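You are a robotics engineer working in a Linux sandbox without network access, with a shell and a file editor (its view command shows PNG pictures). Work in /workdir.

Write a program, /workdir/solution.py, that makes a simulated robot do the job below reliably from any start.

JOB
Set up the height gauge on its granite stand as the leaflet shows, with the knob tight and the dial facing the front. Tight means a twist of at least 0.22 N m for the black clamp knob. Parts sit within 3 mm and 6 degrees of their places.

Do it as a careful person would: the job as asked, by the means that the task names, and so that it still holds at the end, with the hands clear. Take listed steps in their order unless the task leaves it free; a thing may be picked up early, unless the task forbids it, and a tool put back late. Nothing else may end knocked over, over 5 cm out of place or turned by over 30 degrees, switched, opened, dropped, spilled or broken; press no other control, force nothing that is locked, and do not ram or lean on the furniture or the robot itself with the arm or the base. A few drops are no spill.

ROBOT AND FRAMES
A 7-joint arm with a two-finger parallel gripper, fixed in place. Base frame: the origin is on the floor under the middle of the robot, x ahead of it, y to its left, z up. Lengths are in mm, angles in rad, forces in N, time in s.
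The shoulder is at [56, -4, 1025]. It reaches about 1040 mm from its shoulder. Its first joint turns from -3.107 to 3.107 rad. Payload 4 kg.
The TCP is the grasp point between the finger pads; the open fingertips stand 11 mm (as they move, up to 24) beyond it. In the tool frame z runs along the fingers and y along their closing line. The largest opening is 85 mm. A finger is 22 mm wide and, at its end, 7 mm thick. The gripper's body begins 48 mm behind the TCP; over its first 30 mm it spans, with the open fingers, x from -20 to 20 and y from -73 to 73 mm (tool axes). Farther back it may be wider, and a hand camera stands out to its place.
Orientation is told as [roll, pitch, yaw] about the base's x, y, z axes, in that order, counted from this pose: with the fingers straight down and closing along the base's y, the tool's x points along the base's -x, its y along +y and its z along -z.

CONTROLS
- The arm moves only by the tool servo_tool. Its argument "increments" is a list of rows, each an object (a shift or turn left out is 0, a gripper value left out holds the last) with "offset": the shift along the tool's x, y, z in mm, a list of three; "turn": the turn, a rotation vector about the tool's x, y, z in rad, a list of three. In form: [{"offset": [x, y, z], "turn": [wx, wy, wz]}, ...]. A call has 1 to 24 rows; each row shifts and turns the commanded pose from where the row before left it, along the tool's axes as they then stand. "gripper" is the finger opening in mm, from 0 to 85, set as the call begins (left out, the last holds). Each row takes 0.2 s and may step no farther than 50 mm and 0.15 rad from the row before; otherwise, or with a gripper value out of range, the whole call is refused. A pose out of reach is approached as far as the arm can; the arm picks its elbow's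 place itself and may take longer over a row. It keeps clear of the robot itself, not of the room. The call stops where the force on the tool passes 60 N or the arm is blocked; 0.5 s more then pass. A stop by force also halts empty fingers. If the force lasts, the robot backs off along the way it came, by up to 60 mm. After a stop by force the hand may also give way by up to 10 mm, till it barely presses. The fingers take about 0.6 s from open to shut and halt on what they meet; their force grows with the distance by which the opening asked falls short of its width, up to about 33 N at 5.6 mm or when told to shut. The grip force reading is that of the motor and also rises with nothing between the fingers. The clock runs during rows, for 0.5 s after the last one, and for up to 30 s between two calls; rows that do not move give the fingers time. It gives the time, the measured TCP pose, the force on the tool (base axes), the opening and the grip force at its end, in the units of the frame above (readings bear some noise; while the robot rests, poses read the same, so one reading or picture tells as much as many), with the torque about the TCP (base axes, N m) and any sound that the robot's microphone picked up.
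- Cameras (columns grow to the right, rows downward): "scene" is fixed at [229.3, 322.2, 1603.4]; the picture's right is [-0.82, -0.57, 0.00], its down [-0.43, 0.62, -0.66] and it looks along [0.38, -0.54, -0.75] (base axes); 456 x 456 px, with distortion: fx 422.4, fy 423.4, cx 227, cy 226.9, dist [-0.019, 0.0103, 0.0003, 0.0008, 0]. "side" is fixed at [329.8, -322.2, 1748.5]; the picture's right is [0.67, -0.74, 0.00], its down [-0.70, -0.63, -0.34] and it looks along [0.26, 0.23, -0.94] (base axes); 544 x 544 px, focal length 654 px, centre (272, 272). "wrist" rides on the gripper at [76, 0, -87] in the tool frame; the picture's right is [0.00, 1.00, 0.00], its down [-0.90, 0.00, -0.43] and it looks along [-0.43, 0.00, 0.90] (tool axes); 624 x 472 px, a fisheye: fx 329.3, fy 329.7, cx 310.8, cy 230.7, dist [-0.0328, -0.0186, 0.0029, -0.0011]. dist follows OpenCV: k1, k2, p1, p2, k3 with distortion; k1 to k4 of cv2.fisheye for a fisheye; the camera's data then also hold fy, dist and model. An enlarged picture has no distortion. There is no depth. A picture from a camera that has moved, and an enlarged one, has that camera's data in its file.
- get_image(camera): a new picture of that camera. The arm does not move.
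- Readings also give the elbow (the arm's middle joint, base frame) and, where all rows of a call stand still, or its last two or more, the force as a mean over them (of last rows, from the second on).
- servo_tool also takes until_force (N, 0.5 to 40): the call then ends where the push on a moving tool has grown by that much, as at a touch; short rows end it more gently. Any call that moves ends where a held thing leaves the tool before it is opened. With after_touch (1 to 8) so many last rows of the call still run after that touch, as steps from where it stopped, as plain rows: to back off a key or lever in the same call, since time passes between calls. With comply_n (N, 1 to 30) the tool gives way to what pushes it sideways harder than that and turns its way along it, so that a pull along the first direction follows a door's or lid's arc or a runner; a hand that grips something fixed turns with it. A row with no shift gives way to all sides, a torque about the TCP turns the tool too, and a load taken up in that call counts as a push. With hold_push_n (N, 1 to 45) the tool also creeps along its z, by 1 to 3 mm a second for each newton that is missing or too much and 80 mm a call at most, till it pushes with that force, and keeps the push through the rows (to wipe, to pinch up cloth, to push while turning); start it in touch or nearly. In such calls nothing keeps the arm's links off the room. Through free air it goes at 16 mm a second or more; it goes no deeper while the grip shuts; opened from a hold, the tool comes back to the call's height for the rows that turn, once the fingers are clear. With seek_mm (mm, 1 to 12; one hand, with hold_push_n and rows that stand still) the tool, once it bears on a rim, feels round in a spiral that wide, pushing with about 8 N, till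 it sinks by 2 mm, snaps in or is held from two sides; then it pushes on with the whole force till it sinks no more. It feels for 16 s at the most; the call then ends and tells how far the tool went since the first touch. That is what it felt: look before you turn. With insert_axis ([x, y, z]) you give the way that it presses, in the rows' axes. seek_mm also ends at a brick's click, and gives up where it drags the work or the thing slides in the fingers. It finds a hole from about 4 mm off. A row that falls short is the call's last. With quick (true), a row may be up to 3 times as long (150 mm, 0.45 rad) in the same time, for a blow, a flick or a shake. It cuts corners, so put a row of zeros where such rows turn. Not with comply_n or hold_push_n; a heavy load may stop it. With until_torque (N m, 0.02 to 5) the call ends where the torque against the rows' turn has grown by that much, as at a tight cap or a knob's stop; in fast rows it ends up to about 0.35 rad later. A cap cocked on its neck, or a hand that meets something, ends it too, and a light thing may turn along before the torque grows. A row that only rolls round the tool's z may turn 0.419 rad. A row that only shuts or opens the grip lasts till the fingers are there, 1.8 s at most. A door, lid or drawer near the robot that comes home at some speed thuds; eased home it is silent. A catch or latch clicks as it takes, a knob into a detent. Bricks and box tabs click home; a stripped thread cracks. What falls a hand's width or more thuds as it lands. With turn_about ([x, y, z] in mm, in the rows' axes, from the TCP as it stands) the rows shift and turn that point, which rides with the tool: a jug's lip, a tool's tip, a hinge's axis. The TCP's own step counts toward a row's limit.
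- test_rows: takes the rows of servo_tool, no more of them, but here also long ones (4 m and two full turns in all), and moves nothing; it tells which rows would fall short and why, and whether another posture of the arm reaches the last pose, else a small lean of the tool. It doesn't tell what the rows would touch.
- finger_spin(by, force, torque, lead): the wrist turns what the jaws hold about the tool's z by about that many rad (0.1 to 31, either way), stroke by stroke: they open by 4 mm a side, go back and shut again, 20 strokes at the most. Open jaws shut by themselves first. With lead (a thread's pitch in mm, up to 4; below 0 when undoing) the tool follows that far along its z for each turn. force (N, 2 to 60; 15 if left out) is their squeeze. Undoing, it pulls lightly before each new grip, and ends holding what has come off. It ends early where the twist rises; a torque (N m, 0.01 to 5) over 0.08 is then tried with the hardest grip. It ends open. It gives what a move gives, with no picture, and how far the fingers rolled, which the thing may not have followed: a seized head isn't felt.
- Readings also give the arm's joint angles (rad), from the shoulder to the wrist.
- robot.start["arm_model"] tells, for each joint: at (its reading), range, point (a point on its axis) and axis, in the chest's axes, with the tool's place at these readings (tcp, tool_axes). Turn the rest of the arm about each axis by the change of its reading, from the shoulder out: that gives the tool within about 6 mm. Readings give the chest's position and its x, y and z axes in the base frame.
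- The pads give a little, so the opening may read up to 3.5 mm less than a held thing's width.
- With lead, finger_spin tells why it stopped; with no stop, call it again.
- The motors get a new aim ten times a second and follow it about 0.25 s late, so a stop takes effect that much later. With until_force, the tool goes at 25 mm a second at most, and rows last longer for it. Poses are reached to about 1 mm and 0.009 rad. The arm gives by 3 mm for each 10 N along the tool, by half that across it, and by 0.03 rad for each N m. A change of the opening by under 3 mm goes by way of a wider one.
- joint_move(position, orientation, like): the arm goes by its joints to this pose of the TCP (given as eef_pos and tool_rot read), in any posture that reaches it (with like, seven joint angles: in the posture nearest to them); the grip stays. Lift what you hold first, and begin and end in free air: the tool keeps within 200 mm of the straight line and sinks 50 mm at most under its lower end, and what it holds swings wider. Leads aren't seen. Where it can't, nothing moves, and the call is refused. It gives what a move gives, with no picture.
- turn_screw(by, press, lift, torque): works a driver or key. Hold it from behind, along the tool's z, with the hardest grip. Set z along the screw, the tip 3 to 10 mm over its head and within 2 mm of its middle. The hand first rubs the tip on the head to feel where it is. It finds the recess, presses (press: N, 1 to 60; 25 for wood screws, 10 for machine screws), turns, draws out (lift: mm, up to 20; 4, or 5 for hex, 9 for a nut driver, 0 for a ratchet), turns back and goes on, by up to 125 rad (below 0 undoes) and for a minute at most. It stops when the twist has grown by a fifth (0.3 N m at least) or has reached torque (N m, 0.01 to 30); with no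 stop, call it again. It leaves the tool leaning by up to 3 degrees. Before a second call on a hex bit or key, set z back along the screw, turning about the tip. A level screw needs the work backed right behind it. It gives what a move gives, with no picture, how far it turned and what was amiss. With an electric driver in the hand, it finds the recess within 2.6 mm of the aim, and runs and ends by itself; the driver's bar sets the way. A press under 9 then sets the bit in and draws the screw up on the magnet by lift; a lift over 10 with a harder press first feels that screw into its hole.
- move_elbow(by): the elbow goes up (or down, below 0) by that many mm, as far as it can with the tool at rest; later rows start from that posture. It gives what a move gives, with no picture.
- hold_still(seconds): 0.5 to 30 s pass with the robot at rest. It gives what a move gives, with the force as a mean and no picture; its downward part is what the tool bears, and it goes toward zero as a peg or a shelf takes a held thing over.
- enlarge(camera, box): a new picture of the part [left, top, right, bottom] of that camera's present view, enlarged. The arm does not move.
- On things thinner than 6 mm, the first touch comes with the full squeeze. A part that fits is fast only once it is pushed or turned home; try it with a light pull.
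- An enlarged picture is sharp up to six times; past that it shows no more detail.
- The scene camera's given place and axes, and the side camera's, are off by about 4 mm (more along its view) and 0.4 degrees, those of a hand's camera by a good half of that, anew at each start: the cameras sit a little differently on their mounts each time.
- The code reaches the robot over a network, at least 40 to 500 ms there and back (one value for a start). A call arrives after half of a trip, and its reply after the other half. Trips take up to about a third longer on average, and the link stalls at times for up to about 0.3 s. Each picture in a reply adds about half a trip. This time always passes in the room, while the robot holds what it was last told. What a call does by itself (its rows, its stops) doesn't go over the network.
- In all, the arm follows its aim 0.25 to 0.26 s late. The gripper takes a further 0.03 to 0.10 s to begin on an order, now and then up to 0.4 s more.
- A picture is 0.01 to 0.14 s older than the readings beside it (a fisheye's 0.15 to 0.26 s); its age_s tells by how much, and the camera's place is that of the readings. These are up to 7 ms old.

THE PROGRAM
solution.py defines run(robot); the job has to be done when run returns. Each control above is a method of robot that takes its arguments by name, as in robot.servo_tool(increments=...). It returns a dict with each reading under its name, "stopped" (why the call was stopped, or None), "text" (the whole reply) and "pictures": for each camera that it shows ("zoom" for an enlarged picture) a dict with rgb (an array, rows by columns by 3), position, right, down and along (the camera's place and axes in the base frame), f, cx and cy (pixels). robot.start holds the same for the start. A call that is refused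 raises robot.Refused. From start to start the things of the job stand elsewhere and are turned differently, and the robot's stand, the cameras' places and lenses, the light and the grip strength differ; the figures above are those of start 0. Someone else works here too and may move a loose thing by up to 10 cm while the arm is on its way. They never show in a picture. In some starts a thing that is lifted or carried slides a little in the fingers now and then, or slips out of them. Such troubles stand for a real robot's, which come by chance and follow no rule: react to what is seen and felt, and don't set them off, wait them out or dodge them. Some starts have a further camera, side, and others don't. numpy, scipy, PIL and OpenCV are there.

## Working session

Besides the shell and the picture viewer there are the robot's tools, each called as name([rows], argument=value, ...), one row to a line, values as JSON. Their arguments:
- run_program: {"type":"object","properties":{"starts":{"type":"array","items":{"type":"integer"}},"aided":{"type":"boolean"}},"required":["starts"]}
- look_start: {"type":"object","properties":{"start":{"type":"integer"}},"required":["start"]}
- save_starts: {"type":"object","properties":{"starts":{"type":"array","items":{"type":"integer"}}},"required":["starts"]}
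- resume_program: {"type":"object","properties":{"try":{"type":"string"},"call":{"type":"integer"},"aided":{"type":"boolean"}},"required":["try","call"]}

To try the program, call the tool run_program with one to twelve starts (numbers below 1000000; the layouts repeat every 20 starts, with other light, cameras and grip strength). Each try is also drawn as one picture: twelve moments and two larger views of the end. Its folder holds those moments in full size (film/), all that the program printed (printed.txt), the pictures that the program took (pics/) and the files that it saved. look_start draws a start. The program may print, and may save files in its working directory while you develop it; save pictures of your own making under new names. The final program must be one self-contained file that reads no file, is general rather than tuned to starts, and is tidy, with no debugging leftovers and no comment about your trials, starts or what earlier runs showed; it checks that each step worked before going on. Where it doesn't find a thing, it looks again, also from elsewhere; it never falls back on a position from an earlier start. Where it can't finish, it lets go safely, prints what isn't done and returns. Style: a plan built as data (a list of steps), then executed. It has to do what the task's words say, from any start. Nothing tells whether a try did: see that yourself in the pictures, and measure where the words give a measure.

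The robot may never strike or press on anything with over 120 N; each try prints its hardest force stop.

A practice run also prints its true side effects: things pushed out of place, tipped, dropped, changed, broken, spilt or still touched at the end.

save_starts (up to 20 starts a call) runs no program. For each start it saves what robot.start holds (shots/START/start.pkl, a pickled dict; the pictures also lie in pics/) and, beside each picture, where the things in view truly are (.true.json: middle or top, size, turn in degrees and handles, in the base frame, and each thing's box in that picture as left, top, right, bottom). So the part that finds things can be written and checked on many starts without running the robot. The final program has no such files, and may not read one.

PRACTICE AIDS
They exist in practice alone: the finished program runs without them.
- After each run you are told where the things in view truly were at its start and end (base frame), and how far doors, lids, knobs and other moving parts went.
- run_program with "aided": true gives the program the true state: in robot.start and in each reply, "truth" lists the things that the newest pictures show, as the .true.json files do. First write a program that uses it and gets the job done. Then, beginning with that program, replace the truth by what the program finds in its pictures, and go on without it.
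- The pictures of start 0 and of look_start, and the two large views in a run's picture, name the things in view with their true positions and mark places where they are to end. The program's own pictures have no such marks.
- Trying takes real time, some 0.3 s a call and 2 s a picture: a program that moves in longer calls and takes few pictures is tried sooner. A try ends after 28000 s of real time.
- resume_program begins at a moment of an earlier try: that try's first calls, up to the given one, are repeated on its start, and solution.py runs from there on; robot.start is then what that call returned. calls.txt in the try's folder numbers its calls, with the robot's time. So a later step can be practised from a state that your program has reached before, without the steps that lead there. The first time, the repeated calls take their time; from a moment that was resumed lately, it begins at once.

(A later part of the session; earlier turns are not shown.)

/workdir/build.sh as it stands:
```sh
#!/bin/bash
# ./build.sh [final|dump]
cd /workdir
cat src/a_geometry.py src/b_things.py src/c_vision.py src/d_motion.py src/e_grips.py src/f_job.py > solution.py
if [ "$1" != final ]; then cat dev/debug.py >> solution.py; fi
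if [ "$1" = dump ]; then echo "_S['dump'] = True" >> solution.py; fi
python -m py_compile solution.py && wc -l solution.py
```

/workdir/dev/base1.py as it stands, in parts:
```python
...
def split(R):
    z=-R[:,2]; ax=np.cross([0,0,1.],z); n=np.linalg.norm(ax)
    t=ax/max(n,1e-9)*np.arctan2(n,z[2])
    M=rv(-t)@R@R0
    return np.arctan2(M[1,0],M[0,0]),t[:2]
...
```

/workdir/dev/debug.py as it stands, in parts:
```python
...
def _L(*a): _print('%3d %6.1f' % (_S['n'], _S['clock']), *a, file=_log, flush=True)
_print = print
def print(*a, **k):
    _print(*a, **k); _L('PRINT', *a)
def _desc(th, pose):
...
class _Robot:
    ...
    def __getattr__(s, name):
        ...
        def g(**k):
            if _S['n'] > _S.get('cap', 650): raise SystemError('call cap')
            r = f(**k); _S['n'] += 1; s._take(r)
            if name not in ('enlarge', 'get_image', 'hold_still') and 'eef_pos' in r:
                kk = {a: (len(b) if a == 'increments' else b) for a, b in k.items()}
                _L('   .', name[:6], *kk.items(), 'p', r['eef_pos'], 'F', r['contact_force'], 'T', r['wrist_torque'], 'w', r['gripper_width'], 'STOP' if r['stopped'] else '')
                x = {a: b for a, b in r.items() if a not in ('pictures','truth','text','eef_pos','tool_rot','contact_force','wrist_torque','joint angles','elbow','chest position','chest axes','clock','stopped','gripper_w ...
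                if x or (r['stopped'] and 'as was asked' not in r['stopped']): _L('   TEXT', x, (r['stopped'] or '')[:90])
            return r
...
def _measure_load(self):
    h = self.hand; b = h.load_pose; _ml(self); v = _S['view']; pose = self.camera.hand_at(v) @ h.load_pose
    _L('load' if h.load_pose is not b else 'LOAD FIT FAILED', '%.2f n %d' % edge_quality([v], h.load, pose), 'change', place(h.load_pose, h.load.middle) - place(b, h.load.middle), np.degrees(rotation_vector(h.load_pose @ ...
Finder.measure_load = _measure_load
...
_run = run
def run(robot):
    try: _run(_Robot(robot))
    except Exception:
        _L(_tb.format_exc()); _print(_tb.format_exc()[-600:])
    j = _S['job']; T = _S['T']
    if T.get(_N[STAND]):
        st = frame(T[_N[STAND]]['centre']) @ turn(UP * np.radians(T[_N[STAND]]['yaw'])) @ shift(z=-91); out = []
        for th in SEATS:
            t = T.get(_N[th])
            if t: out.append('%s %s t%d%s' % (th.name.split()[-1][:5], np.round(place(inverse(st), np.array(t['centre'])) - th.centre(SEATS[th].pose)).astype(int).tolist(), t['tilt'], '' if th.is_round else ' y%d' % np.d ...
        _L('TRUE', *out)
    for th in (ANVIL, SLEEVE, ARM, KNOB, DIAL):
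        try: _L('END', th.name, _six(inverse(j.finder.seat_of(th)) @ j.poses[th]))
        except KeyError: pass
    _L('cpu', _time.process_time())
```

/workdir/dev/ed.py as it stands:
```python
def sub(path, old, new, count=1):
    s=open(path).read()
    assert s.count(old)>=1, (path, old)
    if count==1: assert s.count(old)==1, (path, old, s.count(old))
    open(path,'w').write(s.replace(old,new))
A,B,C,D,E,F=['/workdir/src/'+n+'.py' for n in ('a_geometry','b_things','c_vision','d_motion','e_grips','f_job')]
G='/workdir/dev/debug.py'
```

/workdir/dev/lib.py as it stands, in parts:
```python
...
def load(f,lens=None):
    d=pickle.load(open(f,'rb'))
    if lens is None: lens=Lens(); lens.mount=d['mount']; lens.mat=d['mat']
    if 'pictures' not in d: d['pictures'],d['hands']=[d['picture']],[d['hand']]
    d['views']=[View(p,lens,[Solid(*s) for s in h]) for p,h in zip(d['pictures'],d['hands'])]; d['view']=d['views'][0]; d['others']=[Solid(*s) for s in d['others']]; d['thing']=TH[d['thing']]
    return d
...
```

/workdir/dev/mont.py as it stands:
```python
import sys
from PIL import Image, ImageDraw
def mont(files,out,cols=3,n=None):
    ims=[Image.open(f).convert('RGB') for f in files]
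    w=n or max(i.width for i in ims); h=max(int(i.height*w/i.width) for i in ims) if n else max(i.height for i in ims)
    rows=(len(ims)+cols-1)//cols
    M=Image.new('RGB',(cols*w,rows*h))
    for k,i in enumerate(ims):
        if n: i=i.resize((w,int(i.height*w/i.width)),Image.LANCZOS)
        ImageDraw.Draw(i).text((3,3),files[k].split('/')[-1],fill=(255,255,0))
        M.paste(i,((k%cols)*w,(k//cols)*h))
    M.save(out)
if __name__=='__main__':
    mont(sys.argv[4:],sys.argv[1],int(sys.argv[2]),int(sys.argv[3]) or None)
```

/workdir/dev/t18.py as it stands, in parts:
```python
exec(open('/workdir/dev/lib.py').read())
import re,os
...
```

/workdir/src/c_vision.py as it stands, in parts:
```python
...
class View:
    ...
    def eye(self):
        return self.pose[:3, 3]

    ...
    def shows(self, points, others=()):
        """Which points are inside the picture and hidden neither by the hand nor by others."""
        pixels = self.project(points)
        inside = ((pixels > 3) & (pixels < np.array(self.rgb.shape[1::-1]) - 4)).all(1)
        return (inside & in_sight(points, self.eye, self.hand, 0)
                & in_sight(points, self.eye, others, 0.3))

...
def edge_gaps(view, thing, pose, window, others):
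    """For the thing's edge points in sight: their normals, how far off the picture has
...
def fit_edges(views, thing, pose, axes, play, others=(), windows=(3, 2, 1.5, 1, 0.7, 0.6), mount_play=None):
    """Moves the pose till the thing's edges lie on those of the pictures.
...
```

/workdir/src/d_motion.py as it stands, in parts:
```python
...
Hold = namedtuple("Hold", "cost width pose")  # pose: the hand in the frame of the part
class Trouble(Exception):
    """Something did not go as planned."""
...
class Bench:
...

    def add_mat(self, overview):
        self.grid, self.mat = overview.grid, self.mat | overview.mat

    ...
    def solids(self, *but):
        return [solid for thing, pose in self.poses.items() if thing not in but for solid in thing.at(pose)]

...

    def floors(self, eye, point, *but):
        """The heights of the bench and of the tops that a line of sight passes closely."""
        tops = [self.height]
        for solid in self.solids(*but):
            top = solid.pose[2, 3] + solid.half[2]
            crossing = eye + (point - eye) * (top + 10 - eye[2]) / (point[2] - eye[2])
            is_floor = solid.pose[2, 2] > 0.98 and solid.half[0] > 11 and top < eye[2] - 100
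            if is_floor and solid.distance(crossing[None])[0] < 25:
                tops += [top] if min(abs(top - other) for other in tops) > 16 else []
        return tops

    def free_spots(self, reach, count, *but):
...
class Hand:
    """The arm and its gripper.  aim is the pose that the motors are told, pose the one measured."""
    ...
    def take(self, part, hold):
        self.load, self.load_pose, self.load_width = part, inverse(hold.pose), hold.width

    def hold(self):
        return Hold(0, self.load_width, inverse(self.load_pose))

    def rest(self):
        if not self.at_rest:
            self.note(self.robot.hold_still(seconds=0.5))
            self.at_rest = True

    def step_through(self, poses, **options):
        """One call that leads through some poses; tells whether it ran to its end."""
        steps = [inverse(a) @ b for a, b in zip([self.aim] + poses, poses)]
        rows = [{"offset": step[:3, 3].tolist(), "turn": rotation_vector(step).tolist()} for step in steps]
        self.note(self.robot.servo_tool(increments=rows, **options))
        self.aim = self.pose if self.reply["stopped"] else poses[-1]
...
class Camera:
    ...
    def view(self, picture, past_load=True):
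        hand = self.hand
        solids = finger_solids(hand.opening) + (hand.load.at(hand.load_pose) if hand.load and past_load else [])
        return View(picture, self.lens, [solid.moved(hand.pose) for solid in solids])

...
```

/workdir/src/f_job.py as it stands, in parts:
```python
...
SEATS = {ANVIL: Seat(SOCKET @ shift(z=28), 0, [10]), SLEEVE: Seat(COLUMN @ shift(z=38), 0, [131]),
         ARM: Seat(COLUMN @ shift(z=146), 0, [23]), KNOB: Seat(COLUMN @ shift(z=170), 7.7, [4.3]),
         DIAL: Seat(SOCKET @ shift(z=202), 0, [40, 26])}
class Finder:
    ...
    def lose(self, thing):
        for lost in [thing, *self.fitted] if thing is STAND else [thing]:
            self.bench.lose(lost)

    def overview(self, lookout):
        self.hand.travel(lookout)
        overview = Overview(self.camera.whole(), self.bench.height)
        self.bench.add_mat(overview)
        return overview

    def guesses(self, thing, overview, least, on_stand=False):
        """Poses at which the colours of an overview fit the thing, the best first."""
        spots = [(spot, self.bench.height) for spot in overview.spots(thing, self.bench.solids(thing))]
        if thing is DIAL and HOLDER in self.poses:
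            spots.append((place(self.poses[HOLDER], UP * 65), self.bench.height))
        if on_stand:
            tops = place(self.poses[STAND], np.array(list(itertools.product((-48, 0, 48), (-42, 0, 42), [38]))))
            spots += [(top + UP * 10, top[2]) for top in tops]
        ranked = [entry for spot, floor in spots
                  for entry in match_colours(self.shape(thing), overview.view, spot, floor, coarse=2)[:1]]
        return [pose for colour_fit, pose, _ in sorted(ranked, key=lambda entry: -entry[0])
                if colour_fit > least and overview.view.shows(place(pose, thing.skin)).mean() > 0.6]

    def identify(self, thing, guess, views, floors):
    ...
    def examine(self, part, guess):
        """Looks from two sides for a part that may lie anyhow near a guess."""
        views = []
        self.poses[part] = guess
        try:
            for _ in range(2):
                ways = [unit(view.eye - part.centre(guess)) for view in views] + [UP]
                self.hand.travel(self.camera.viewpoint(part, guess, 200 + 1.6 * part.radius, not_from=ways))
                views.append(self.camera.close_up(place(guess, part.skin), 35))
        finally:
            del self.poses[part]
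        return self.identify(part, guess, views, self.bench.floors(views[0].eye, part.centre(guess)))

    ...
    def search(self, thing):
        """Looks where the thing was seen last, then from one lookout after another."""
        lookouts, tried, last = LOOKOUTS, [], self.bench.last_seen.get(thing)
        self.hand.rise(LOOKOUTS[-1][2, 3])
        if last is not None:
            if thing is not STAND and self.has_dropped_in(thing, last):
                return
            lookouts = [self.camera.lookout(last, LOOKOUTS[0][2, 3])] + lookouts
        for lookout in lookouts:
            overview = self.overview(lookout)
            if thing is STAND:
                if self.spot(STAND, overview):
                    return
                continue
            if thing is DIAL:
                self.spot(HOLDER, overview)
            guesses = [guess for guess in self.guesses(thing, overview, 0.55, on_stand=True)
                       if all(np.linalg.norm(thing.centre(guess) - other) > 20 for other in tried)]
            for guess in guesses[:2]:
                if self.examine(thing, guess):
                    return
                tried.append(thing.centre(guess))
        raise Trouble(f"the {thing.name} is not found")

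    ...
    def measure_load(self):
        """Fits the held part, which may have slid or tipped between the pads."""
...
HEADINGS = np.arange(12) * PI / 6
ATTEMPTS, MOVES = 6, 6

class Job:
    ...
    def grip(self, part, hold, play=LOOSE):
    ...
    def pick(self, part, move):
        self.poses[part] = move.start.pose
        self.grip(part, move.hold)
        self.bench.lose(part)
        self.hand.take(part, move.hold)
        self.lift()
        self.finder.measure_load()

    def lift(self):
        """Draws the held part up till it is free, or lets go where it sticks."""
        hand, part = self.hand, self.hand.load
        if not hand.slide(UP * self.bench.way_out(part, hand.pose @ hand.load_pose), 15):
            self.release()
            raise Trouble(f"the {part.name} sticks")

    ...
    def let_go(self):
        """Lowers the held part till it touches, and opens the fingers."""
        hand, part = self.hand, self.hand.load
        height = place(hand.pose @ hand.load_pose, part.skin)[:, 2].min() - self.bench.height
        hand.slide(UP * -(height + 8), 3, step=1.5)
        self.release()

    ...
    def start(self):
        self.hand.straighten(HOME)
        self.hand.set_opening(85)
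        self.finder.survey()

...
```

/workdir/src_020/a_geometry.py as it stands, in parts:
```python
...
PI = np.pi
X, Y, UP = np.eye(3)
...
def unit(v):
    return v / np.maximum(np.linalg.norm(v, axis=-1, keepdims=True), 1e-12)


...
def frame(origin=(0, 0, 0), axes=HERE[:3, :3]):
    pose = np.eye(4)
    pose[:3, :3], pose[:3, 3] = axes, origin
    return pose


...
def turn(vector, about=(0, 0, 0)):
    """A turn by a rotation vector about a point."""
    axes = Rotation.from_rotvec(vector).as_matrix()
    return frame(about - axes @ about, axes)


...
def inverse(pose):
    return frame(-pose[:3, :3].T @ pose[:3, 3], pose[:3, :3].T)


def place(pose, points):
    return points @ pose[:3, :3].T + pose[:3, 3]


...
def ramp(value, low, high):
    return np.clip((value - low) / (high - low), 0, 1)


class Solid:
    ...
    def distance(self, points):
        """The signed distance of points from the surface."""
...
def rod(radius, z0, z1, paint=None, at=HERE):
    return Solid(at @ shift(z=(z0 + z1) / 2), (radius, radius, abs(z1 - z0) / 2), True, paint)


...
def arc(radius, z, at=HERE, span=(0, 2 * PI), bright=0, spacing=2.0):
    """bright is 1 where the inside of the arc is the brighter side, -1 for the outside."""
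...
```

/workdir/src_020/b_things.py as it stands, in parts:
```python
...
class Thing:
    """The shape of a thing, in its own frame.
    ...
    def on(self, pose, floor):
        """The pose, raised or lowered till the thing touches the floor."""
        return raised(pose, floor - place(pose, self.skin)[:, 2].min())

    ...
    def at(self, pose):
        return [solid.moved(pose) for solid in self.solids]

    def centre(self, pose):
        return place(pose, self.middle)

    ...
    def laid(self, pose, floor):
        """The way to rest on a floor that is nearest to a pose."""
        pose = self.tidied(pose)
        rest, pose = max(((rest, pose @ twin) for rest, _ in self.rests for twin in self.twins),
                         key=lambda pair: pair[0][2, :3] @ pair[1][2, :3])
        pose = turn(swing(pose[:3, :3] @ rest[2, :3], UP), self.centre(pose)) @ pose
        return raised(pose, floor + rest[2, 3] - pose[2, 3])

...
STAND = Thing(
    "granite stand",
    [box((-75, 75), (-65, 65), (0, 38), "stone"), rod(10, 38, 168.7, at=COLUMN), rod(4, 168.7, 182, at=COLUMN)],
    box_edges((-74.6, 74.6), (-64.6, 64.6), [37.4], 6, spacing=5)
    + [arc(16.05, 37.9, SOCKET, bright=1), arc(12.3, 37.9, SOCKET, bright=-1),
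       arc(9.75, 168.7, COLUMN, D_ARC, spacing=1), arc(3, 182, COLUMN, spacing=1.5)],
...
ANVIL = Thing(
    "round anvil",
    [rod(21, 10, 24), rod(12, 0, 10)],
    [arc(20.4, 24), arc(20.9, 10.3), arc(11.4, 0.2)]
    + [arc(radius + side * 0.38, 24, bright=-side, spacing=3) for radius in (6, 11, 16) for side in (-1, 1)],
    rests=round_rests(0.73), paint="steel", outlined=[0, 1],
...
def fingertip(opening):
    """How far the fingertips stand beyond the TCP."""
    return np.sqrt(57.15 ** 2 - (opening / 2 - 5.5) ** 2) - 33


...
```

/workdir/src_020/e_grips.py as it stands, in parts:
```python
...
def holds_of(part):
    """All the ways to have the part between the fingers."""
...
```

```bash
cd /workdir && cat > dev/t19.py <<'EOF'
exec(open('/workdir/dev/lib.py').read())
fs=[f for f in sorted(glob.glob('runs/021_start77/f*anvil_fit.pkl')+glob.glob('runs/021_start84/f*anvil_fit.pkl'))]
ds=[d for d in map(load,fs) if d['pose'][2,2]<-0.9]
print(len(ds))
def model(p):
    r0,z1,r2,z3,r4,r5=p
    return Thing('a',[rod(21,10,24),rod(12,0,10)],[arc(20.4,24),arc(21,z3),arc(r2,10),arc(r0,0),arc(r4,z1)]+([arc(r5,10)] if r5 else []),rests=[(UP*0,1)],paint='steel',outlined=[0,1])
def score(p,verbose=False):
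    th=model(p); s=[]
    for d in ds[::2]:
        h=np.median([x['pose'][2,3] for x in ds]) 
        pose=ANVIL.laid(d['pose'],740.2)
        pose=fit_edges(d['views'],th,pose,frame(th.centre(pose)),(5,5,0.5,.002,.002,.1),(),(1.5,1,.6,.5,.4,.4))
        pts,n,g,seen=edge_gaps(d['view'],th,pose,0.5,())
        s.append(np.mean(np.where(seen,np.exp(-(g/0.15)**2),0)))
        if verbose: print(th.centre(pose),s[-1])
    return np.mean(s)
p=np.array([11,1,20.4,10.6,12,0.])
best=score(p);print(best)
for it in range(2):
  for i in range(5):
    for dlt in (-.4,-.2,-.1,.1,.2,.4):
        q=p.copy();q[i]+=dlt;s=score(q)
        if s>best: best,p=s,q
  print(p,best)
score(p,True)
EOF
python dev/t19.py
```

```text
41
0.5990551564361954
[11.   1.  20.4 10.6 12.   0. ] 0.5990551564361954
[11.   1.  20.4 10.6 12.   0. ] 0.5990551564361954
[492.18  97.   752.29] 0.8300968631892568
[488.29  95.76 752.44] 0.8199397099446978
[ 559.52 -237.7   752.16] 0.20175805713658568
[ 555.72 -241.1   751.97] 0.7670554179231417
[ 557.71 -240.79  752.2 ] 0.16946301246501452
[ 557.61 -241.92  752.2 ] 0.20039554682143315
[ 557.34 -241.14  752.18] 0.19642548629620527
[ 555.74 -241.22  752.17] 0.18923825142582246
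[ 557.7  -239.79  752.14] 0.19267782200360853
[ 556.63 -241.97  751.99] 0.7403050877052858
[ 556.36 -240.04  752.14] 0.19712604026909922
[ 508.92 -371.4   751.89] 0.8021770074048421
[ 510.92 -372.74  752.  ] 0.7983273774217242
[ 524.94 -378.3   752.13] 0.8122162195553966
[ 513.96 -375.36  751.87] 0.8150080614871368
[ 510.19 -372.2   752.04] 0.8085955436462942
[ 511.19 -370.92  751.79] 0.8351061957272543
[ 509.78 -372.84  752.01] 0.8058407605186729
[ 509.91 -372.32  751.98] 0.8001462136086819
[ 510.46 -373.8   751.95] 0.7938370475217003
[ 509.7  -371.94  752.11] 0.8044225630882483
```

```bash
cd /workdir && python dev/mont.py pics/m.png 5 330 $(for i in 0 1 2 3 4 5 6 7 8 9 10 11 12 13 14 15 16 17 18 19; do ls shots/$i/pics/*scene.png; done)
```

```text
(no output)
```

View /workdir/pics/m.png

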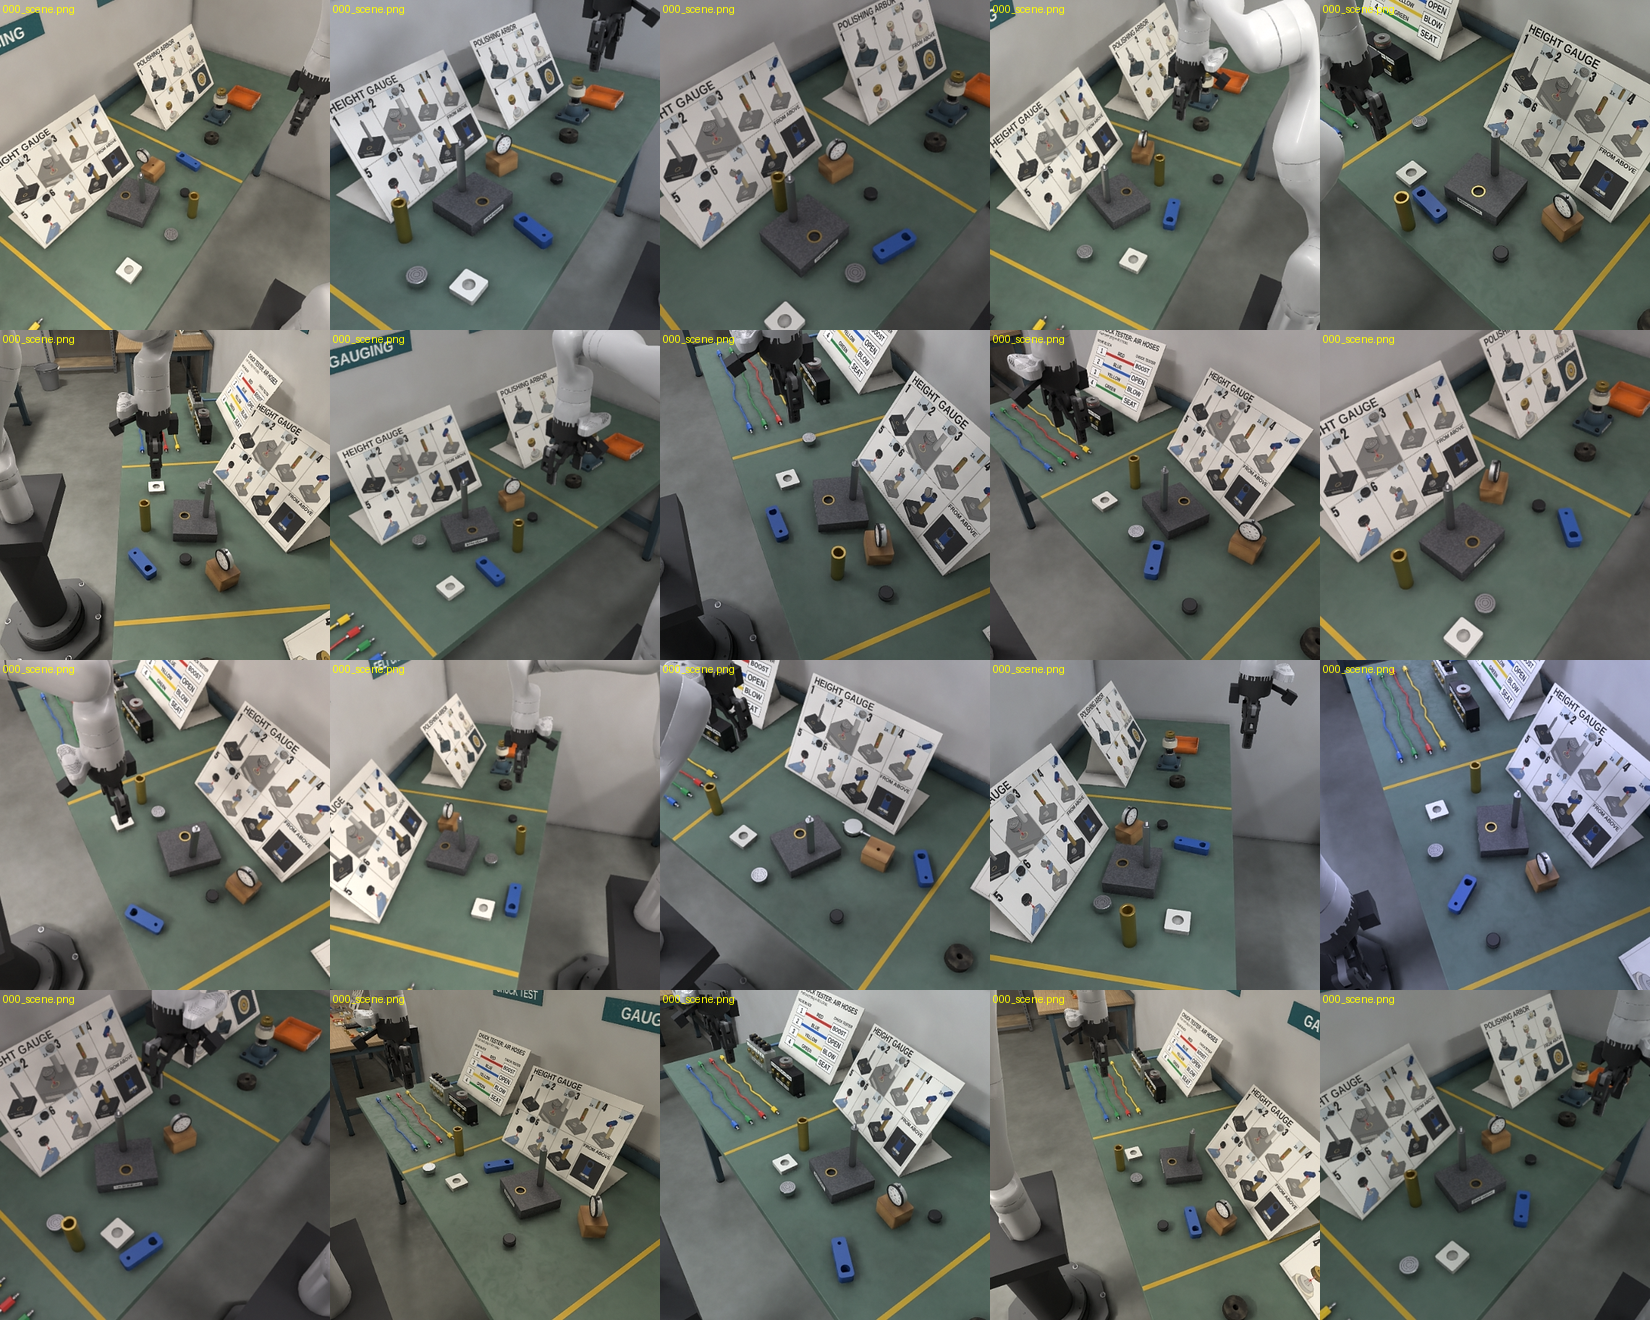

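```bash
cd /workdir && cat > /tmp/e3.py <<'EOF'
exec(open('/workdir/dev/ed.py').read())
sub(B, "[arc(20.4, 24), arc(20.9, 10.3), arc(11.4, 0.2)]", "[arc(20.4, 24), arc(21, 10.6), arc(20.4, 10), arc(12, 1), arc(11, 0)]")
sub(D, """    def hold(self):
        return Hold(0, self.load_width, inverse(self.load_pose))
""", """    def hold(self):
        \"\"\"The present hold; a round part's frame is spun till the fingers close along its y.\"\"\"
        pose = inverse(self.load_pose)
        spin = np.arctan2(pose[0, 1], pose[1, 1]) if self.load.is_round else 0
        return Hold(0, self.load_width, turn(UP * spin) @ pose)

    def bite(self):
        \"\"\"How far up from the fingertips the pads bear on the load.\"\"\"
        x, depth = np.mgrid[-11:12, :38].reshape(2, -1)
        pad = np.c_[x, np.full(len(x), self.load_width / 2), fingertip(self.opening) - depth]
        gaps = np.min([solid.distance(pad) for solid in self.load.at(self.load_pose)], 0)
        return depth[gaps < gaps.min() + 0.2].max()
""")
sub(D, """    def floors(self, eye, point, *but):
        \"\"\"The heights of the bench and of the tops that a line of sight passes closely.\"\"\"
        tops = [self.height]
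        for solid in self.solids(*but):
            top = solid.pose[2, 3] + solid.half[2]
            crossing = eye + (point - eye) * (top + 10 - eye[2]) / (point[2] - eye[2])
            is_floor = solid.pose[2, 2] > 0.98 and solid.half[0] > 11 and top < eye[2] - 100
            if is_floor and solid.distance(crossing[None])[0] < 25:
                tops += [top] if min(abs(top - other) for other in tops) > 16 else []
        return tops
""", """    def tops(self, *but):
        \"\"\"Points spread over the level tops that a part could come to rest on.\"\"\"
        points = []
        for solid in self.solids(*but):
            if solid.pose[2, 2] > 0.98 and solid.half[0] > 15:
                xs, ys = (np.linspace(-half, half, 2 * int(half / 26) + 3)[1::2] for half in solid.half[:2])
                points += [place(solid.pose, np.array([x, y, solid.half[2]])) for x in xs for y in ys]
        return points

    def floors(self, eye, point, *but):
        \"\"\"The heights of the bench and of the tops that a line of sight passes closely.\"\"\"
        heights = [self.height]
        for top in self.tops(*but):
            is_passed = np.linalg.norm(np.cross(top + UP * 10 - eye, unit(point - eye))) < 45
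            if is_passed and top[2] < eye[2] - 100 and min(abs(top[2] - other) for other in heights) > 8:
                heights.append(top[2])
        return heights
""")
sub(F, """    def guesses(self, thing, overview, least, on_stand=False):
        \"\"\"Poses at which the colours of an overview fit the thing, the best first.\"\"\"
""", """    def guesses(self, thing, overview, least, tops=()):
        \"\"\"Poses, on the bench or on some tops, at which the colours of an overview fit the thing; the best first.\"\"\"
""")
sub(F, """        if on_stand:
            tops = place(self.poses[STAND], np.array(list(itertools.product((-48, 0, 48), (-42, 0, 42), [38]))))
            spots += [(top + UP * 10, top[2]) for top in tops]
""", """        spots += [(top + UP * 10, top[2]) for top in tops]
""")
sub(F, """        return [pose for colour_fit, pose, _ in sorted(ranked, key=lambda entry: -entry[0])
                if colour_fit > least and overview.view.shows(place(pose, thing.skin)).mean() > 0.6]
""", """        ranked.sort(key=lambda entry: 0.3 * self.bench.remoteness(thing, entry[1]) - entry[0])
        return [pose for colour_fit, pose, _ in ranked
                if colour_fit > least and overview.view.shows(place(pose, thing.skin)).mean() > 0.6]
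""")
sub(D, """    def add_mat(self, overview):
""", """    def remoteness(self, thing, pose):
        \"\"\"From 0 to 1: how far a pose is from where the thing was seen last.\"\"\"
        centre = thing.centre(pose)
        return ramp(np.linalg.norm((centre - self.last_seen.get(thing, centre))[:2]), 60, 400)

    def add_mat(self, overview):
""")
sub(F, """            guesses = [guess for guess in self.guesses(thing, overview, 0.55, on_stand=True)
                       if all(np.linalg.norm(thing.centre(guess) - other) > 20 for other in tried)]
            for guess in guesses[:2]:
                if self.examine(thing, guess):
                    return
                tried.append(thing.centre(guess))
""", """            untried = (guess for guess in self.guesses(thing, overview, 0.55, self.bench.tops())
                       if all(np.linalg.norm(thing.centre(guess) - other) > 20 for other in tried))
            for guess in itertools.islice(untried, 2):
                if self.examine(thing, guess):
                    return
                tried.append(thing.centre(guess))
""")
sub(F, "200 + 1.6 * part.radius, not_from=ways", "340, not_from=ways")
sub(F, """        \"\"\"Looks from two sides for a part that may lie anyhow near a guess.\"\"\"
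""", """        \"\"\"Looks from two sides, and from a safe height, for a part that may lie anyhow near a guess.\"\"\"
""")
sub(F, """        self.poses[part] = move.start.pose
        self.grip(part, move.hold)
        self.bench.lose(part)
        self.hand.take(part, move.hold)
        self.lift()
        self.finder.measure_load()
""", """        self.poses[part] = move.start.pose
        self.grip(part, move.hold)
        self.bench.lose(part)
        self.hand.take(part, move.hold)
        safe_bite = min(self.hand.bite() - 3, 7)
        self.lift()
        self.finder.measure_load()
        if self.hand.bite() < safe_bite:
            self.let_go()
            raise Trouble(f"the {part.name} slid to the fingertips")
""")
sub(F, "ATTEMPTS, MOVES = 6, 6", "ATTEMPTS, MOVES = 10, 6")
sub(G, "'change', place(h.load_pose", "'bite', h.bite(), 'change', place(h.load_pose")
sub(G, """    try: _run(_Robot(robot))
""", """    if _S.get('random'):
        rng = np.random.default_rng(int(abs(np.sum(np.array(robot.start['eef_pos']) * [1e5, 1e3, 10]) + robot.start['pictures']['wrist']['rgb'].sum())))
        for w in rng.choice(_S.get('parts', ['anvil', 'sleeve', 'arm', 'knob', 'dial']), _S['random'], replace=False):
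            a = rng.uniform(0, 2 * PI); d = np.array([np.cos(a), np.sin(a), 0])
            if rng.random() < _S.get('p_lift', .5): _S['faults'].append((str(w), 'lift', int(rng.uniform(40, 100)), np.round(d * rng.uniform(0.2, 0.7), 2).tolist()))
            else: _S['faults'].append((str(w), 'hover', np.round(d * rng.uniform(0, 70)).tolist()))
        _L('FAULTS', _S['faults'])
    try: _run(_Robot(robot))
""")
sub(G, "_S.get('cap', 650)", "_S.get('cap', 750)")
sub(G, "_print(_tb.format_exc()[-600:])", "_print(_tb.format_exc()[-60:])")
sub(G, """    _print(*a, **k); _L('PRINT', *a)""", """    _print(' '.join(map(str, a)).split(': ', 1)[-1][:40], **k); _L('PRINT', *a)""")
EOF
python /tmp/e3.py && ./build.sh dump && cat dev/t12.py | head -40; cat > dev/t20.py <<'EOF'
exec(open('/workdir/dev/lib.py').read())
import types
for part in SEATS:
    out={}
    for h in holds_of(part):
        o=types.SimpleNamespace(load=part,load_pose=inverse(h.pose),load_width=h.width,opening=h.width)
        out.setdefault((h.width,round(h.cost,2)),[]).append(int(Hand.bite(o)))
        assert not part.is_round or abs(Hand.hold(o).pose-h.pose).max()<1e-6
    print(part.name,{k:(min(v),max(v)) for k,v in out.items()})
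EOF
python dev/t20.py
```

```text
1868 solution.py
__name__='x'
exec(open('/workdir/dev/plan.py').read())
rng=np.random.default_rng(int(sys.argv[1]))
for n in rng.choice(20,int(sys.argv[2]),replace=False):
    job=make(n); out=[]
    for part in SEATS:
        if part not in job.poses: job.poses[part]=job.finder.seat_of(part); continue
        for k,(rest,_) in enumerate(part.rests):
            if k==0 or (part is DIAL and k>3): continue
            for _ in range(200):
                c=job.poses[STAND][:3,3]+np.r_[rng.uniform(-180,60),rng.uniform(-250,250),0]
                pose=frame(c)@turn(UP*rng.uniform(0,7))@rest
                if job.bench.room(place(raised(pose,41),part.skin),part)>39 and job.bench.room(place(raised(pose,12),part.skin),part)>11.9: break
            job.poses[part]=pose; out.append('%d:'%k+chain(job,part))
    print(n,*out,flush=True)
round anvil {(42, 0.0): (8, 13), (42, 0.62): (5, 11), (42, 2.97): (5, 10)}
brass sleeve {(32, 0.0): (10, 30), (32, 1.25): (5, 25), (32, 1.65): (5, 37), (32, 0.4): (10, 26)}
blue arm {(34, 0.0): (20, 37), (34, 0.75): (17, 37), (34, 1.5): (14, 37), (34, 0.4): (20, 37), (34, 1.15): (17, 37), (34, 1.9): (14, 36), (24, 0.8): (15, 37), (24, 1.55): (12, 37), (24, 2.3): (9, 37), (34, 1.2): (20, 37), (34, 1.95): (17, 37), (34, 2.7): (14, 37), (34, 1.6): (20, 37), (34, 2.35): (17, 37), (34, 3.1): (14, 36), (24, 2.0): (15, 37), (24, 2.75): (12, 37), (24, 3.5): (9, 37)}
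black knob {(34, 0.0): (9, 14), (34, 0.75): (6, 11), (34, 3.35): (4, 9)}
dial gauge {(19, 0.0): (34, 37), (19, 1.5): (28, 36), (19, 0.4): (36, 37), (19, 1.9): (30, 37), (56, 0.8): (12, 13), (56, 1.55): (9, 10), (52, 3.55): (5, 13), (52, 1.2): (10, 10), (56, 1.6): (12, 13), (56, 2.35): (9, 10), (52, 4.35): (5, 13), (52, 2.0): (10, 10)}
```

```bash
cd /workdir && echo "_S.update(random=2)" >> solution.py && tail -3 solution.py
```

```text
    _L('cpu', _time.process_time())
_S['dump'] = True
_S.update(random=2)
```

run_program(starts=[77,84,92,81,82,83,85,86], aided=true)

```text
start 77: the program ran to its end; ended at 2739 s after 724 calls; force stops 0; side effects: hg gauge on the floor; hg gauge broken; picture: runs/022_start77/film.png
truly, at the start (base frame, mm): granite gauge stand middle [623.0, 7.0, 831.0], turned -99.0 degrees; round anvil middle [475.0, 44.0, 752.0], turned -18.0 degrees; brass height sleeve middle [607.0, 175.0, 794.0], turned 151.0 degrees; blue gauge arm middle [472.0, -204.0, 752.0], turned 155.0 degrees; dial gauge middle [657.0, -171.0, 801.0], turned -94.0 degrees; black clamp knob middle [732.0, -240.0, 751.0], turned -110.0 degrees; anvil holder middle [520.0, 140.0, 747.0], turned -90.0 degrees; blue hose plug middle [475.0, 394.0, 748.0], turned -176.0 degrees; green hose plug middle [525.0, 394.0, 748.0], turned -176.0 degrees; red hose plug middle [575.0, 394.0, 748.0], turned -176.0 degrees; yellow hose plug middle [625.0, 394.0, 748.0], turned -176.0 degrees
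truly, at the end (base frame, mm): granite gauge stand middle [623.0, 7.0, 831.0], turned -99.0 degrees; round anvil middle [593.0, 12.0, 780.0], turned 14.0 degrees; brass height sleeve middle [657.0, 1.0, 832.0], turned 140.0 degrees; blue gauge arm middle [628.0, 6.0, 898.0], turned -100.0 degrees; dial gauge middle [326.0, -156.0, 9.0], turned -20.0 degrees; black clamp knob middle [658.0, 1.0, 921.0], turned -121.0 degrees; gauge holder middle [657.0, -171.0, 764.0], turned -94.0 degrees; worn felt middle [590.0, -480.0, 752.0], turned -90.0 degrees; brass hand nut middle [640.0, -630.0, 869.0], turned -90.0 degrees; steel flange middle [640.0, -630.0, 854.0], turned -90.0 degrees; new felt middle [640.0, -630.0, 836.0], turned -90.0 degrees; leaflet middle [869.0, -630.0, 873.0], turned -90.0 degrees
the round anvil slipped out of the finge
the dial gauge slipped out of the finger
the dial gauge is not found
the dial gauge is not found
the arm fell short
the arm fell short
the arm fell short
the arm fell short
the arm fell short
the arm fell short
the arm fell short
put the dial gauge into the arm, facing

start 84: the program ran to its end; ended at 900 s after 336 calls; force stops 0; side effects: none; picture: runs/022_start84/film.png
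truly, at the start (base frame, mm): granite gauge stand middle [658.0, -129.0, 831.0], turned -83.0 degrees; round anvil middle [697.0, 154.0, 752.0], turned 70.0 degrees; brass height sleeve middle [471.0, -65.0, 794.0], turned -39.0 degrees; blue gauge arm middle [538.0, -63.0, 752.0], turned -6.0 degrees; dial gauge middle [705.0, -314.0, 801.0], turned -101.0 degrees; black clamp knob middle [554.0, -268.0, 751.0], turned 6.0 degrees
truly, at the end (base frame, mm): granite gauge stand middle [658.0, -129.0, 831.0], turned -83.0 degrees; round anvil middle [628.0, -133.0, 780.0], turned -74.0 degrees; brass height sleeve middle [693.0, -124.0, 832.0], turned -37.0 degrees; blue gauge arm middle [662.0, -128.0, 898.0], turned -83.0 degrees; dial gauge middle [628.0, -132.0, 923.0], turned -83.0 degrees; black clamp knob middle [692.0, -125.0, 921.0], turned 159.0 degrees; anvil holder middle [570.0, 40.0, 747.0], turned -90.0 degrees
the blue arm slipped out of the fingers
the black knob slipped out of the finger
The height gauge is set up.

start 92: the program ran to its end; ended at 427 s after 177 calls; force stops 0; side effects: none; picture: runs/022_start92/film.png
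truly, at the start (base frame, mm): granite gauge stand middle [501.0, -117.0, 831.0], turned 158.0 degrees; round anvil middle [357.0, -87.0, 752.0], turned -57.0 degrees; brass height sleeve middle [439.0, 169.0, 794.0], turned -6.0 degrees; blue gauge arm middle [643.0, -398.0, 752.0], turned -49.0 degrees; dial gauge middle [638.0, -195.0, 749.0], turned -174.0 degrees; black clamp knob middle [396.0, -307.0, 751.0], turned -90.0 degrees; gauge holder middle [597.0, -286.0, 764.0], turned -81.0 degrees
truly, at the end (base frame, mm): granite gauge stand middle [501.0, -117.0, 831.0], turned 158.0 degrees; round anvil middle [537.0, 168.0, 752.0], turned -15.0 degrees; brass height sleeve middle [439.0, 169.0, 794.0], turned -6.0 degrees; blue gauge arm middle [643.0, -398.0, 752.0], turned -49.0 degrees; dial gauge middle [638.0, -195.0, 749.0], turned -174.0 degrees; black clamp knob middle [396.0, -307.0, 751.0], turned -90.0 degrees; red hose plug middle [475.0, 294.0, 748.0], turned -176.0 degrees; yellow hose plug middle [525.0, 294.0, 748.0], turned -176.0 degrees; green hose plug middle [425.0, 294.0, 748.0], turned -176.0 degrees; blue hose plug middle [375.0, 294.0, 748.0], turned -176.0 degrees; anvil holder middle [420.0, 40.0, 747.0], turned -90.0 degrees
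the round anvil is not where it was
the round anvil slipped out of the finge
the round anvil slipped out of the finge
the arm fell short
the arm fell short
the arm fell short
the arm fell short
the arm fell short
the arm fell short
the arm fell short
put the anvil into the socket; put the s

start 81: the program ran to its end; ended at 215 s after 113 calls; force stops 0; side effects: none; picture: runs/022_start81/film.png
truly, at the start (base frame, mm): granite gauge stand middle [550.0, -4.0, 831.0], turned -96.0 degrees; round anvil middle [513.0, 234.0, 752.0], turned 22.0 degrees; brass height sleeve middle [617.0, 163.0, 794.0], turned -152.0 degrees; blue gauge arm middle [388.0, -7.0, 752.0], turned -107.0 degrees; dial gauge middle [582.0, -182.0, 801.0], turned -106.0 degrees; black clamp knob middle [426.0, -210.0, 751.0], turned -104.0 degrees; gauge holder middle [582.0, -182.0, 764.0], turned -106.0 degrees; worn felt middle [490.0, -430.0, 752.0], turned -90.0 degrees; leaflet middle [779.0, -58.0, 873.0], turned -88.0 degrees; brass hand nut middle [540.0, -580.0, 869.0], turned -90.0 degrees; steel flange middle [540.0, -580.0, 854.0], turned -90.0 degrees; new felt middle [540.0, -580.0, 836.0], turned -90.0 degrees
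truly, at the end (base frame, mm): granite gauge stand middle [594.0, -53.0, 831.0], turned -95.0 degrees; round anvil middle [564.0, -50.0, 780.0], turned 31.0 degrees; brass height sleeve middle [644.0, 174.0, 756.0], turned -87.0 degrees; blue gauge arm middle [388.0, -7.0, 752.0], turned -107.0 degrees; dial gauge middle [582.0, -182.0, 801.0], turned -106.0 degrees; black clamp knob middle [426.0, -210.0, 751.0], turned -104.0 degrees; anvil holder middle [420.0, 190.0, 747.0], turned -90.0 degrees; leaflet middle [779.0, -58.0, 873.0], turned -88.0 degrees; yellow hose plug middle [525.0, 445.0, 748.0], turned -176.0 degrees; gauge holder middle [582.0, -182.0, 764.0], turned -106.0 degrees; red hose plug middle [475.0, 445.0, 748.0], turned -176.0 degrees; green hose plug middle [425.0, 445.0, 748.0], turned -176.0 degrees
the stand is not where it was
the brass sleeve slipped out of the fing
the arm fell short
the arm fell short
the arm fell short
the arm fell short
the arm fell short
the arm fell short
the arm fell short
the arm fell short
the arm fell short
put the sleeve over the column; put the

start 82: the program ran to its end; ended at 1165 s after 360 calls; force stops 0; side effects: none; picture: runs/022_start82/film.png
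truly, at the start (base frame, mm): granite gauge stand middle [530.0, 30.0, 831.0], turned -90.0 degrees; round anvil middle [387.0, 28.0, 752.0], turned -117.0 degrees; brass height sleeve middle [634.0, 8.0, 794.0], turned 59.0 degrees; blue gauge arm middle [371.0, -84.0, 752.0], turned 166.0 degrees; dial gauge middle [620.0, -167.0, 801.0], turned -98.0 degrees; black clamp knob middle [501.0, -162.0, 751.0], turned -36.0 degrees; worn felt middle [490.0, -430.0, 752.0], turned -90.0 degrees; brass hand nut middle [540.0, -580.0, 869.0], turned -90.0 degrees; steel flange middle [540.0, -580.0, 854.0], turned -90.0 degrees; new felt middle [540.0, -580.0, 836.0], turned -90.0 degrees; gauge holder middle [620.0, -167.0, 764.0], turned -98.0 degrees
truly, at the end (base frame, mm): granite gauge stand middle [530.0, 30.0, 831.0], turned -90.0 degrees; round anvil middle [401.0, -3.0, 756.0], turned -122.0 degrees; brass height sleeve middle [634.0, 8.0, 794.0], turned 59.0 degrees; blue gauge arm middle [371.0, -84.0, 752.0], turned 166.0 degrees; dial gauge middle [620.0, -167.0, 801.0], turned -98.0 degrees; black clamp knob middle [501.0, -162.0, 751.0], turned -36.0 degrees; gauge holder middle [620.0, -167.0, 764.0], turned -98.0 degrees; leaflet middle [788.0, 7.0, 873.0], turned -85.0 degrees; anvil holder middle [420.0, 190.0, 747.0], turned -90.0 degrees; worn felt middle [490.0, -430.0, 752.0], turned -90.0 degrees
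the round anvil slipped out of the finge
no grip brings the round anvil to its pl
the round anvil is not where it was
no grip brings the round anvil to its pl
no grip brings the round anvil to its pl
no grip brings the round anvil to its pl
no grip brings the round anvil to its pl
no grip brings the round anvil to its pl
no grip brings the round anvil to its pl
no grip brings the round anvil to its pl
put the anvil into the socket; put the s

start 83: the program ran to its end; ended at 970 s after 401 calls; force stops 0; side effects: none; picture: runs/022_start83/film.png
truly, at the start (base frame, mm): granite gauge stand middle [609.0, -166.0, 831.0], turned -26.0 degrees; round anvil middle [591.0, 34.0, 752.0], turned 32.0 degrees; brass height sleeve middle [543.0, -303.0, 794.0], turned -26.0 degrees; blue gauge arm middle [449.0, -197.0, 752.0], turned 15.0 degrees; dial gauge middle [645.0, -386.0, 801.0], turned -77.0 degrees; black clamp knob middle [382.0, -393.0, 751.0], turned -37.0 degrees; anvil holder middle [470.0, -10.0, 747.0], turned -90.0 degrees; gauge holder middle [645.0, -386.0, 764.0], turned -77.0 degrees; leaflet middle [828.0, -196.0, 873.0], turned -89.0 degrees
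truly, at the end (base frame, mm): granite gauge stand middle [609.0, -166.0, 831.0], turned -26.0 degrees; round anvil middle [596.0, -193.0, 780.0], turned -50.0 degrees; brass height sleeve middle [625.0, -135.0, 832.0], turned -7.0 degrees; blue gauge arm middle [611.0, -162.0, 898.0], turned 153.0 degrees; dial gauge middle [596.0, -193.0, 923.0], turned -27.0 degrees; black clamp knob middle [625.0, -134.0, 921.0], turned 51.0 degrees; anvil holder middle [470.0, -10.0, 747.0], turned -90.0 degrees; blue hose plug middle [425.0, 245.0, 748.0], turned -176.0 degrees; green hose plug middle [475.0, 245.0, 748.0], turned -176.0 degrees
the blue arm is not where it was
the blue arm slipped out of the fingers
the black knob slipped out of the finger
The height gauge is set up.

start 85: the program ran to its end; ended at 973 s after 401 calls; force stops 0; side effects: none; picture: runs/022_start85/film.png
truly, at the start (base frame, mm): granite gauge stand middle [627.0, -95.0, 831.0], turned -97.0 degrees; round anvil middle [688.0, 69.0, 752.0], turned 28.0 degrees; brass height sleeve middle [477.0, -100.0, 794.0], turned -119.0 degrees; blue gauge arm middle [462.0, -240.0, 752.0], turned -147.0 degrees; dial gauge middle [671.0, -296.0, 801.0], turned -67.0 degrees; black clamp knob middle [582.0, -237.0, 751.0], turned 22.0 degrees
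truly, at the end (base frame, mm): granite gauge stand middle [627.0, -95.0, 831.0], turned -97.0 degrees; round anvil middle [598.0, -91.0, 780.0], turned 56.0 degrees; brass height sleeve middle [662.0, -99.0, 832.0], turned 68.0 degrees; blue gauge arm middle [632.0, -95.0, 898.0], turned -97.0 degrees; dial gauge middle [598.0, -91.0, 923.0], turned -97.0 degrees; black clamp knob middle [662.0, -99.0, 921.0], turned -56.0 degrees; anvil holder middle [520.0, 90.0, 747.0], turned -90.0 degrees
the brass sleeve slipped out of the fing
the black knob slipped out of the finger
the arm fell short
The height gauge is set up.

start 86: the program ran to its end; ended at 423 s after 228 calls; force stops 0; side effects: none; picture: runs/022_start86/film.png
truly, at the start (base frame, mm): granite gauge stand middle [703.0, -44.0, 831.0], turned -112.0 degrees; round anvil middle [766.0, 99.0, 752.0], turned 178.0 degrees; brass height sleeve middle [551.0, -100.0, 794.0], turned -48.0 degrees; blue gauge arm middle [536.0, 25.0, 752.0], turned -96.0 degrees; dial gauge middle [711.0, -236.0, 801.0], turned -107.0 degrees; black clamp knob middle [609.0, -230.0, 751.0], turned 48.0 degrees; blue hose plug middle [525.0, 395.0, 748.0], turned -176.0 degrees; green hose plug middle [575.0, 395.0, 748.0], turned -176.0 degrees; red hose plug middle [625.0, 395.0, 748.0], turned -176.0 degrees; anvil holder middle [570.0, 140.0, 747.0], turned -90.0 degrees; yellow hose plug middle [675.0, 395.0, 748.0], turned -176.0 degrees
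truly, at the end (base frame, mm): granite gauge stand middle [731.0, -101.0, 831.0], turned -115.0 degrees; round anvil middle [704.0, -88.0, 780.0], turned -151.0 degrees; brass height sleeve middle [762.0, -116.0, 832.0], turned -55.0 degrees; blue gauge arm middle [735.0, -103.0, 897.0], turned -115.0 degrees; dial gauge middle [711.0, -236.0, 801.0], turned -107.0 degrees; black clamp knob middle [609.0, -230.0, 751.0], turned 48.0 degrees; gauge holder middle [711.0, -237.0, 764.0], turned -107.0 degrees; worn felt middle [640.0, -480.0, 752.0], turned -90.0 degrees; leaflet middle [945.0, -22.0, 873.0], turned -89.0 degrees; brass hand nut middle [690.0, -630.0, 869.0], turned -90.0 degrees; steel flange middle [690.0, -630.0, 854.0], turned -90.0 degrees; new felt middle [690.0, -630.0, 836.0], turned -90.0 degrees; anvil holder middle [570.0, 140.0, 747.0], turned -90.0 degrees
the stand is not where it was
the round anvil slipped out of the finge
no grip brings the black knob to its pla
no grip brings the black knob to its pla
no grip brings the black knob to its pla
no grip brings the black knob to its pla
no grip brings the black knob to its pla
no grip brings the black knob to its pla
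no grip brings the black knob to its pla
no grip brings the black knob to its pla
no grip brings the black knob to its pla
no grip brings the black knob to its pla
screw the knob on tight; put the dial ga
```

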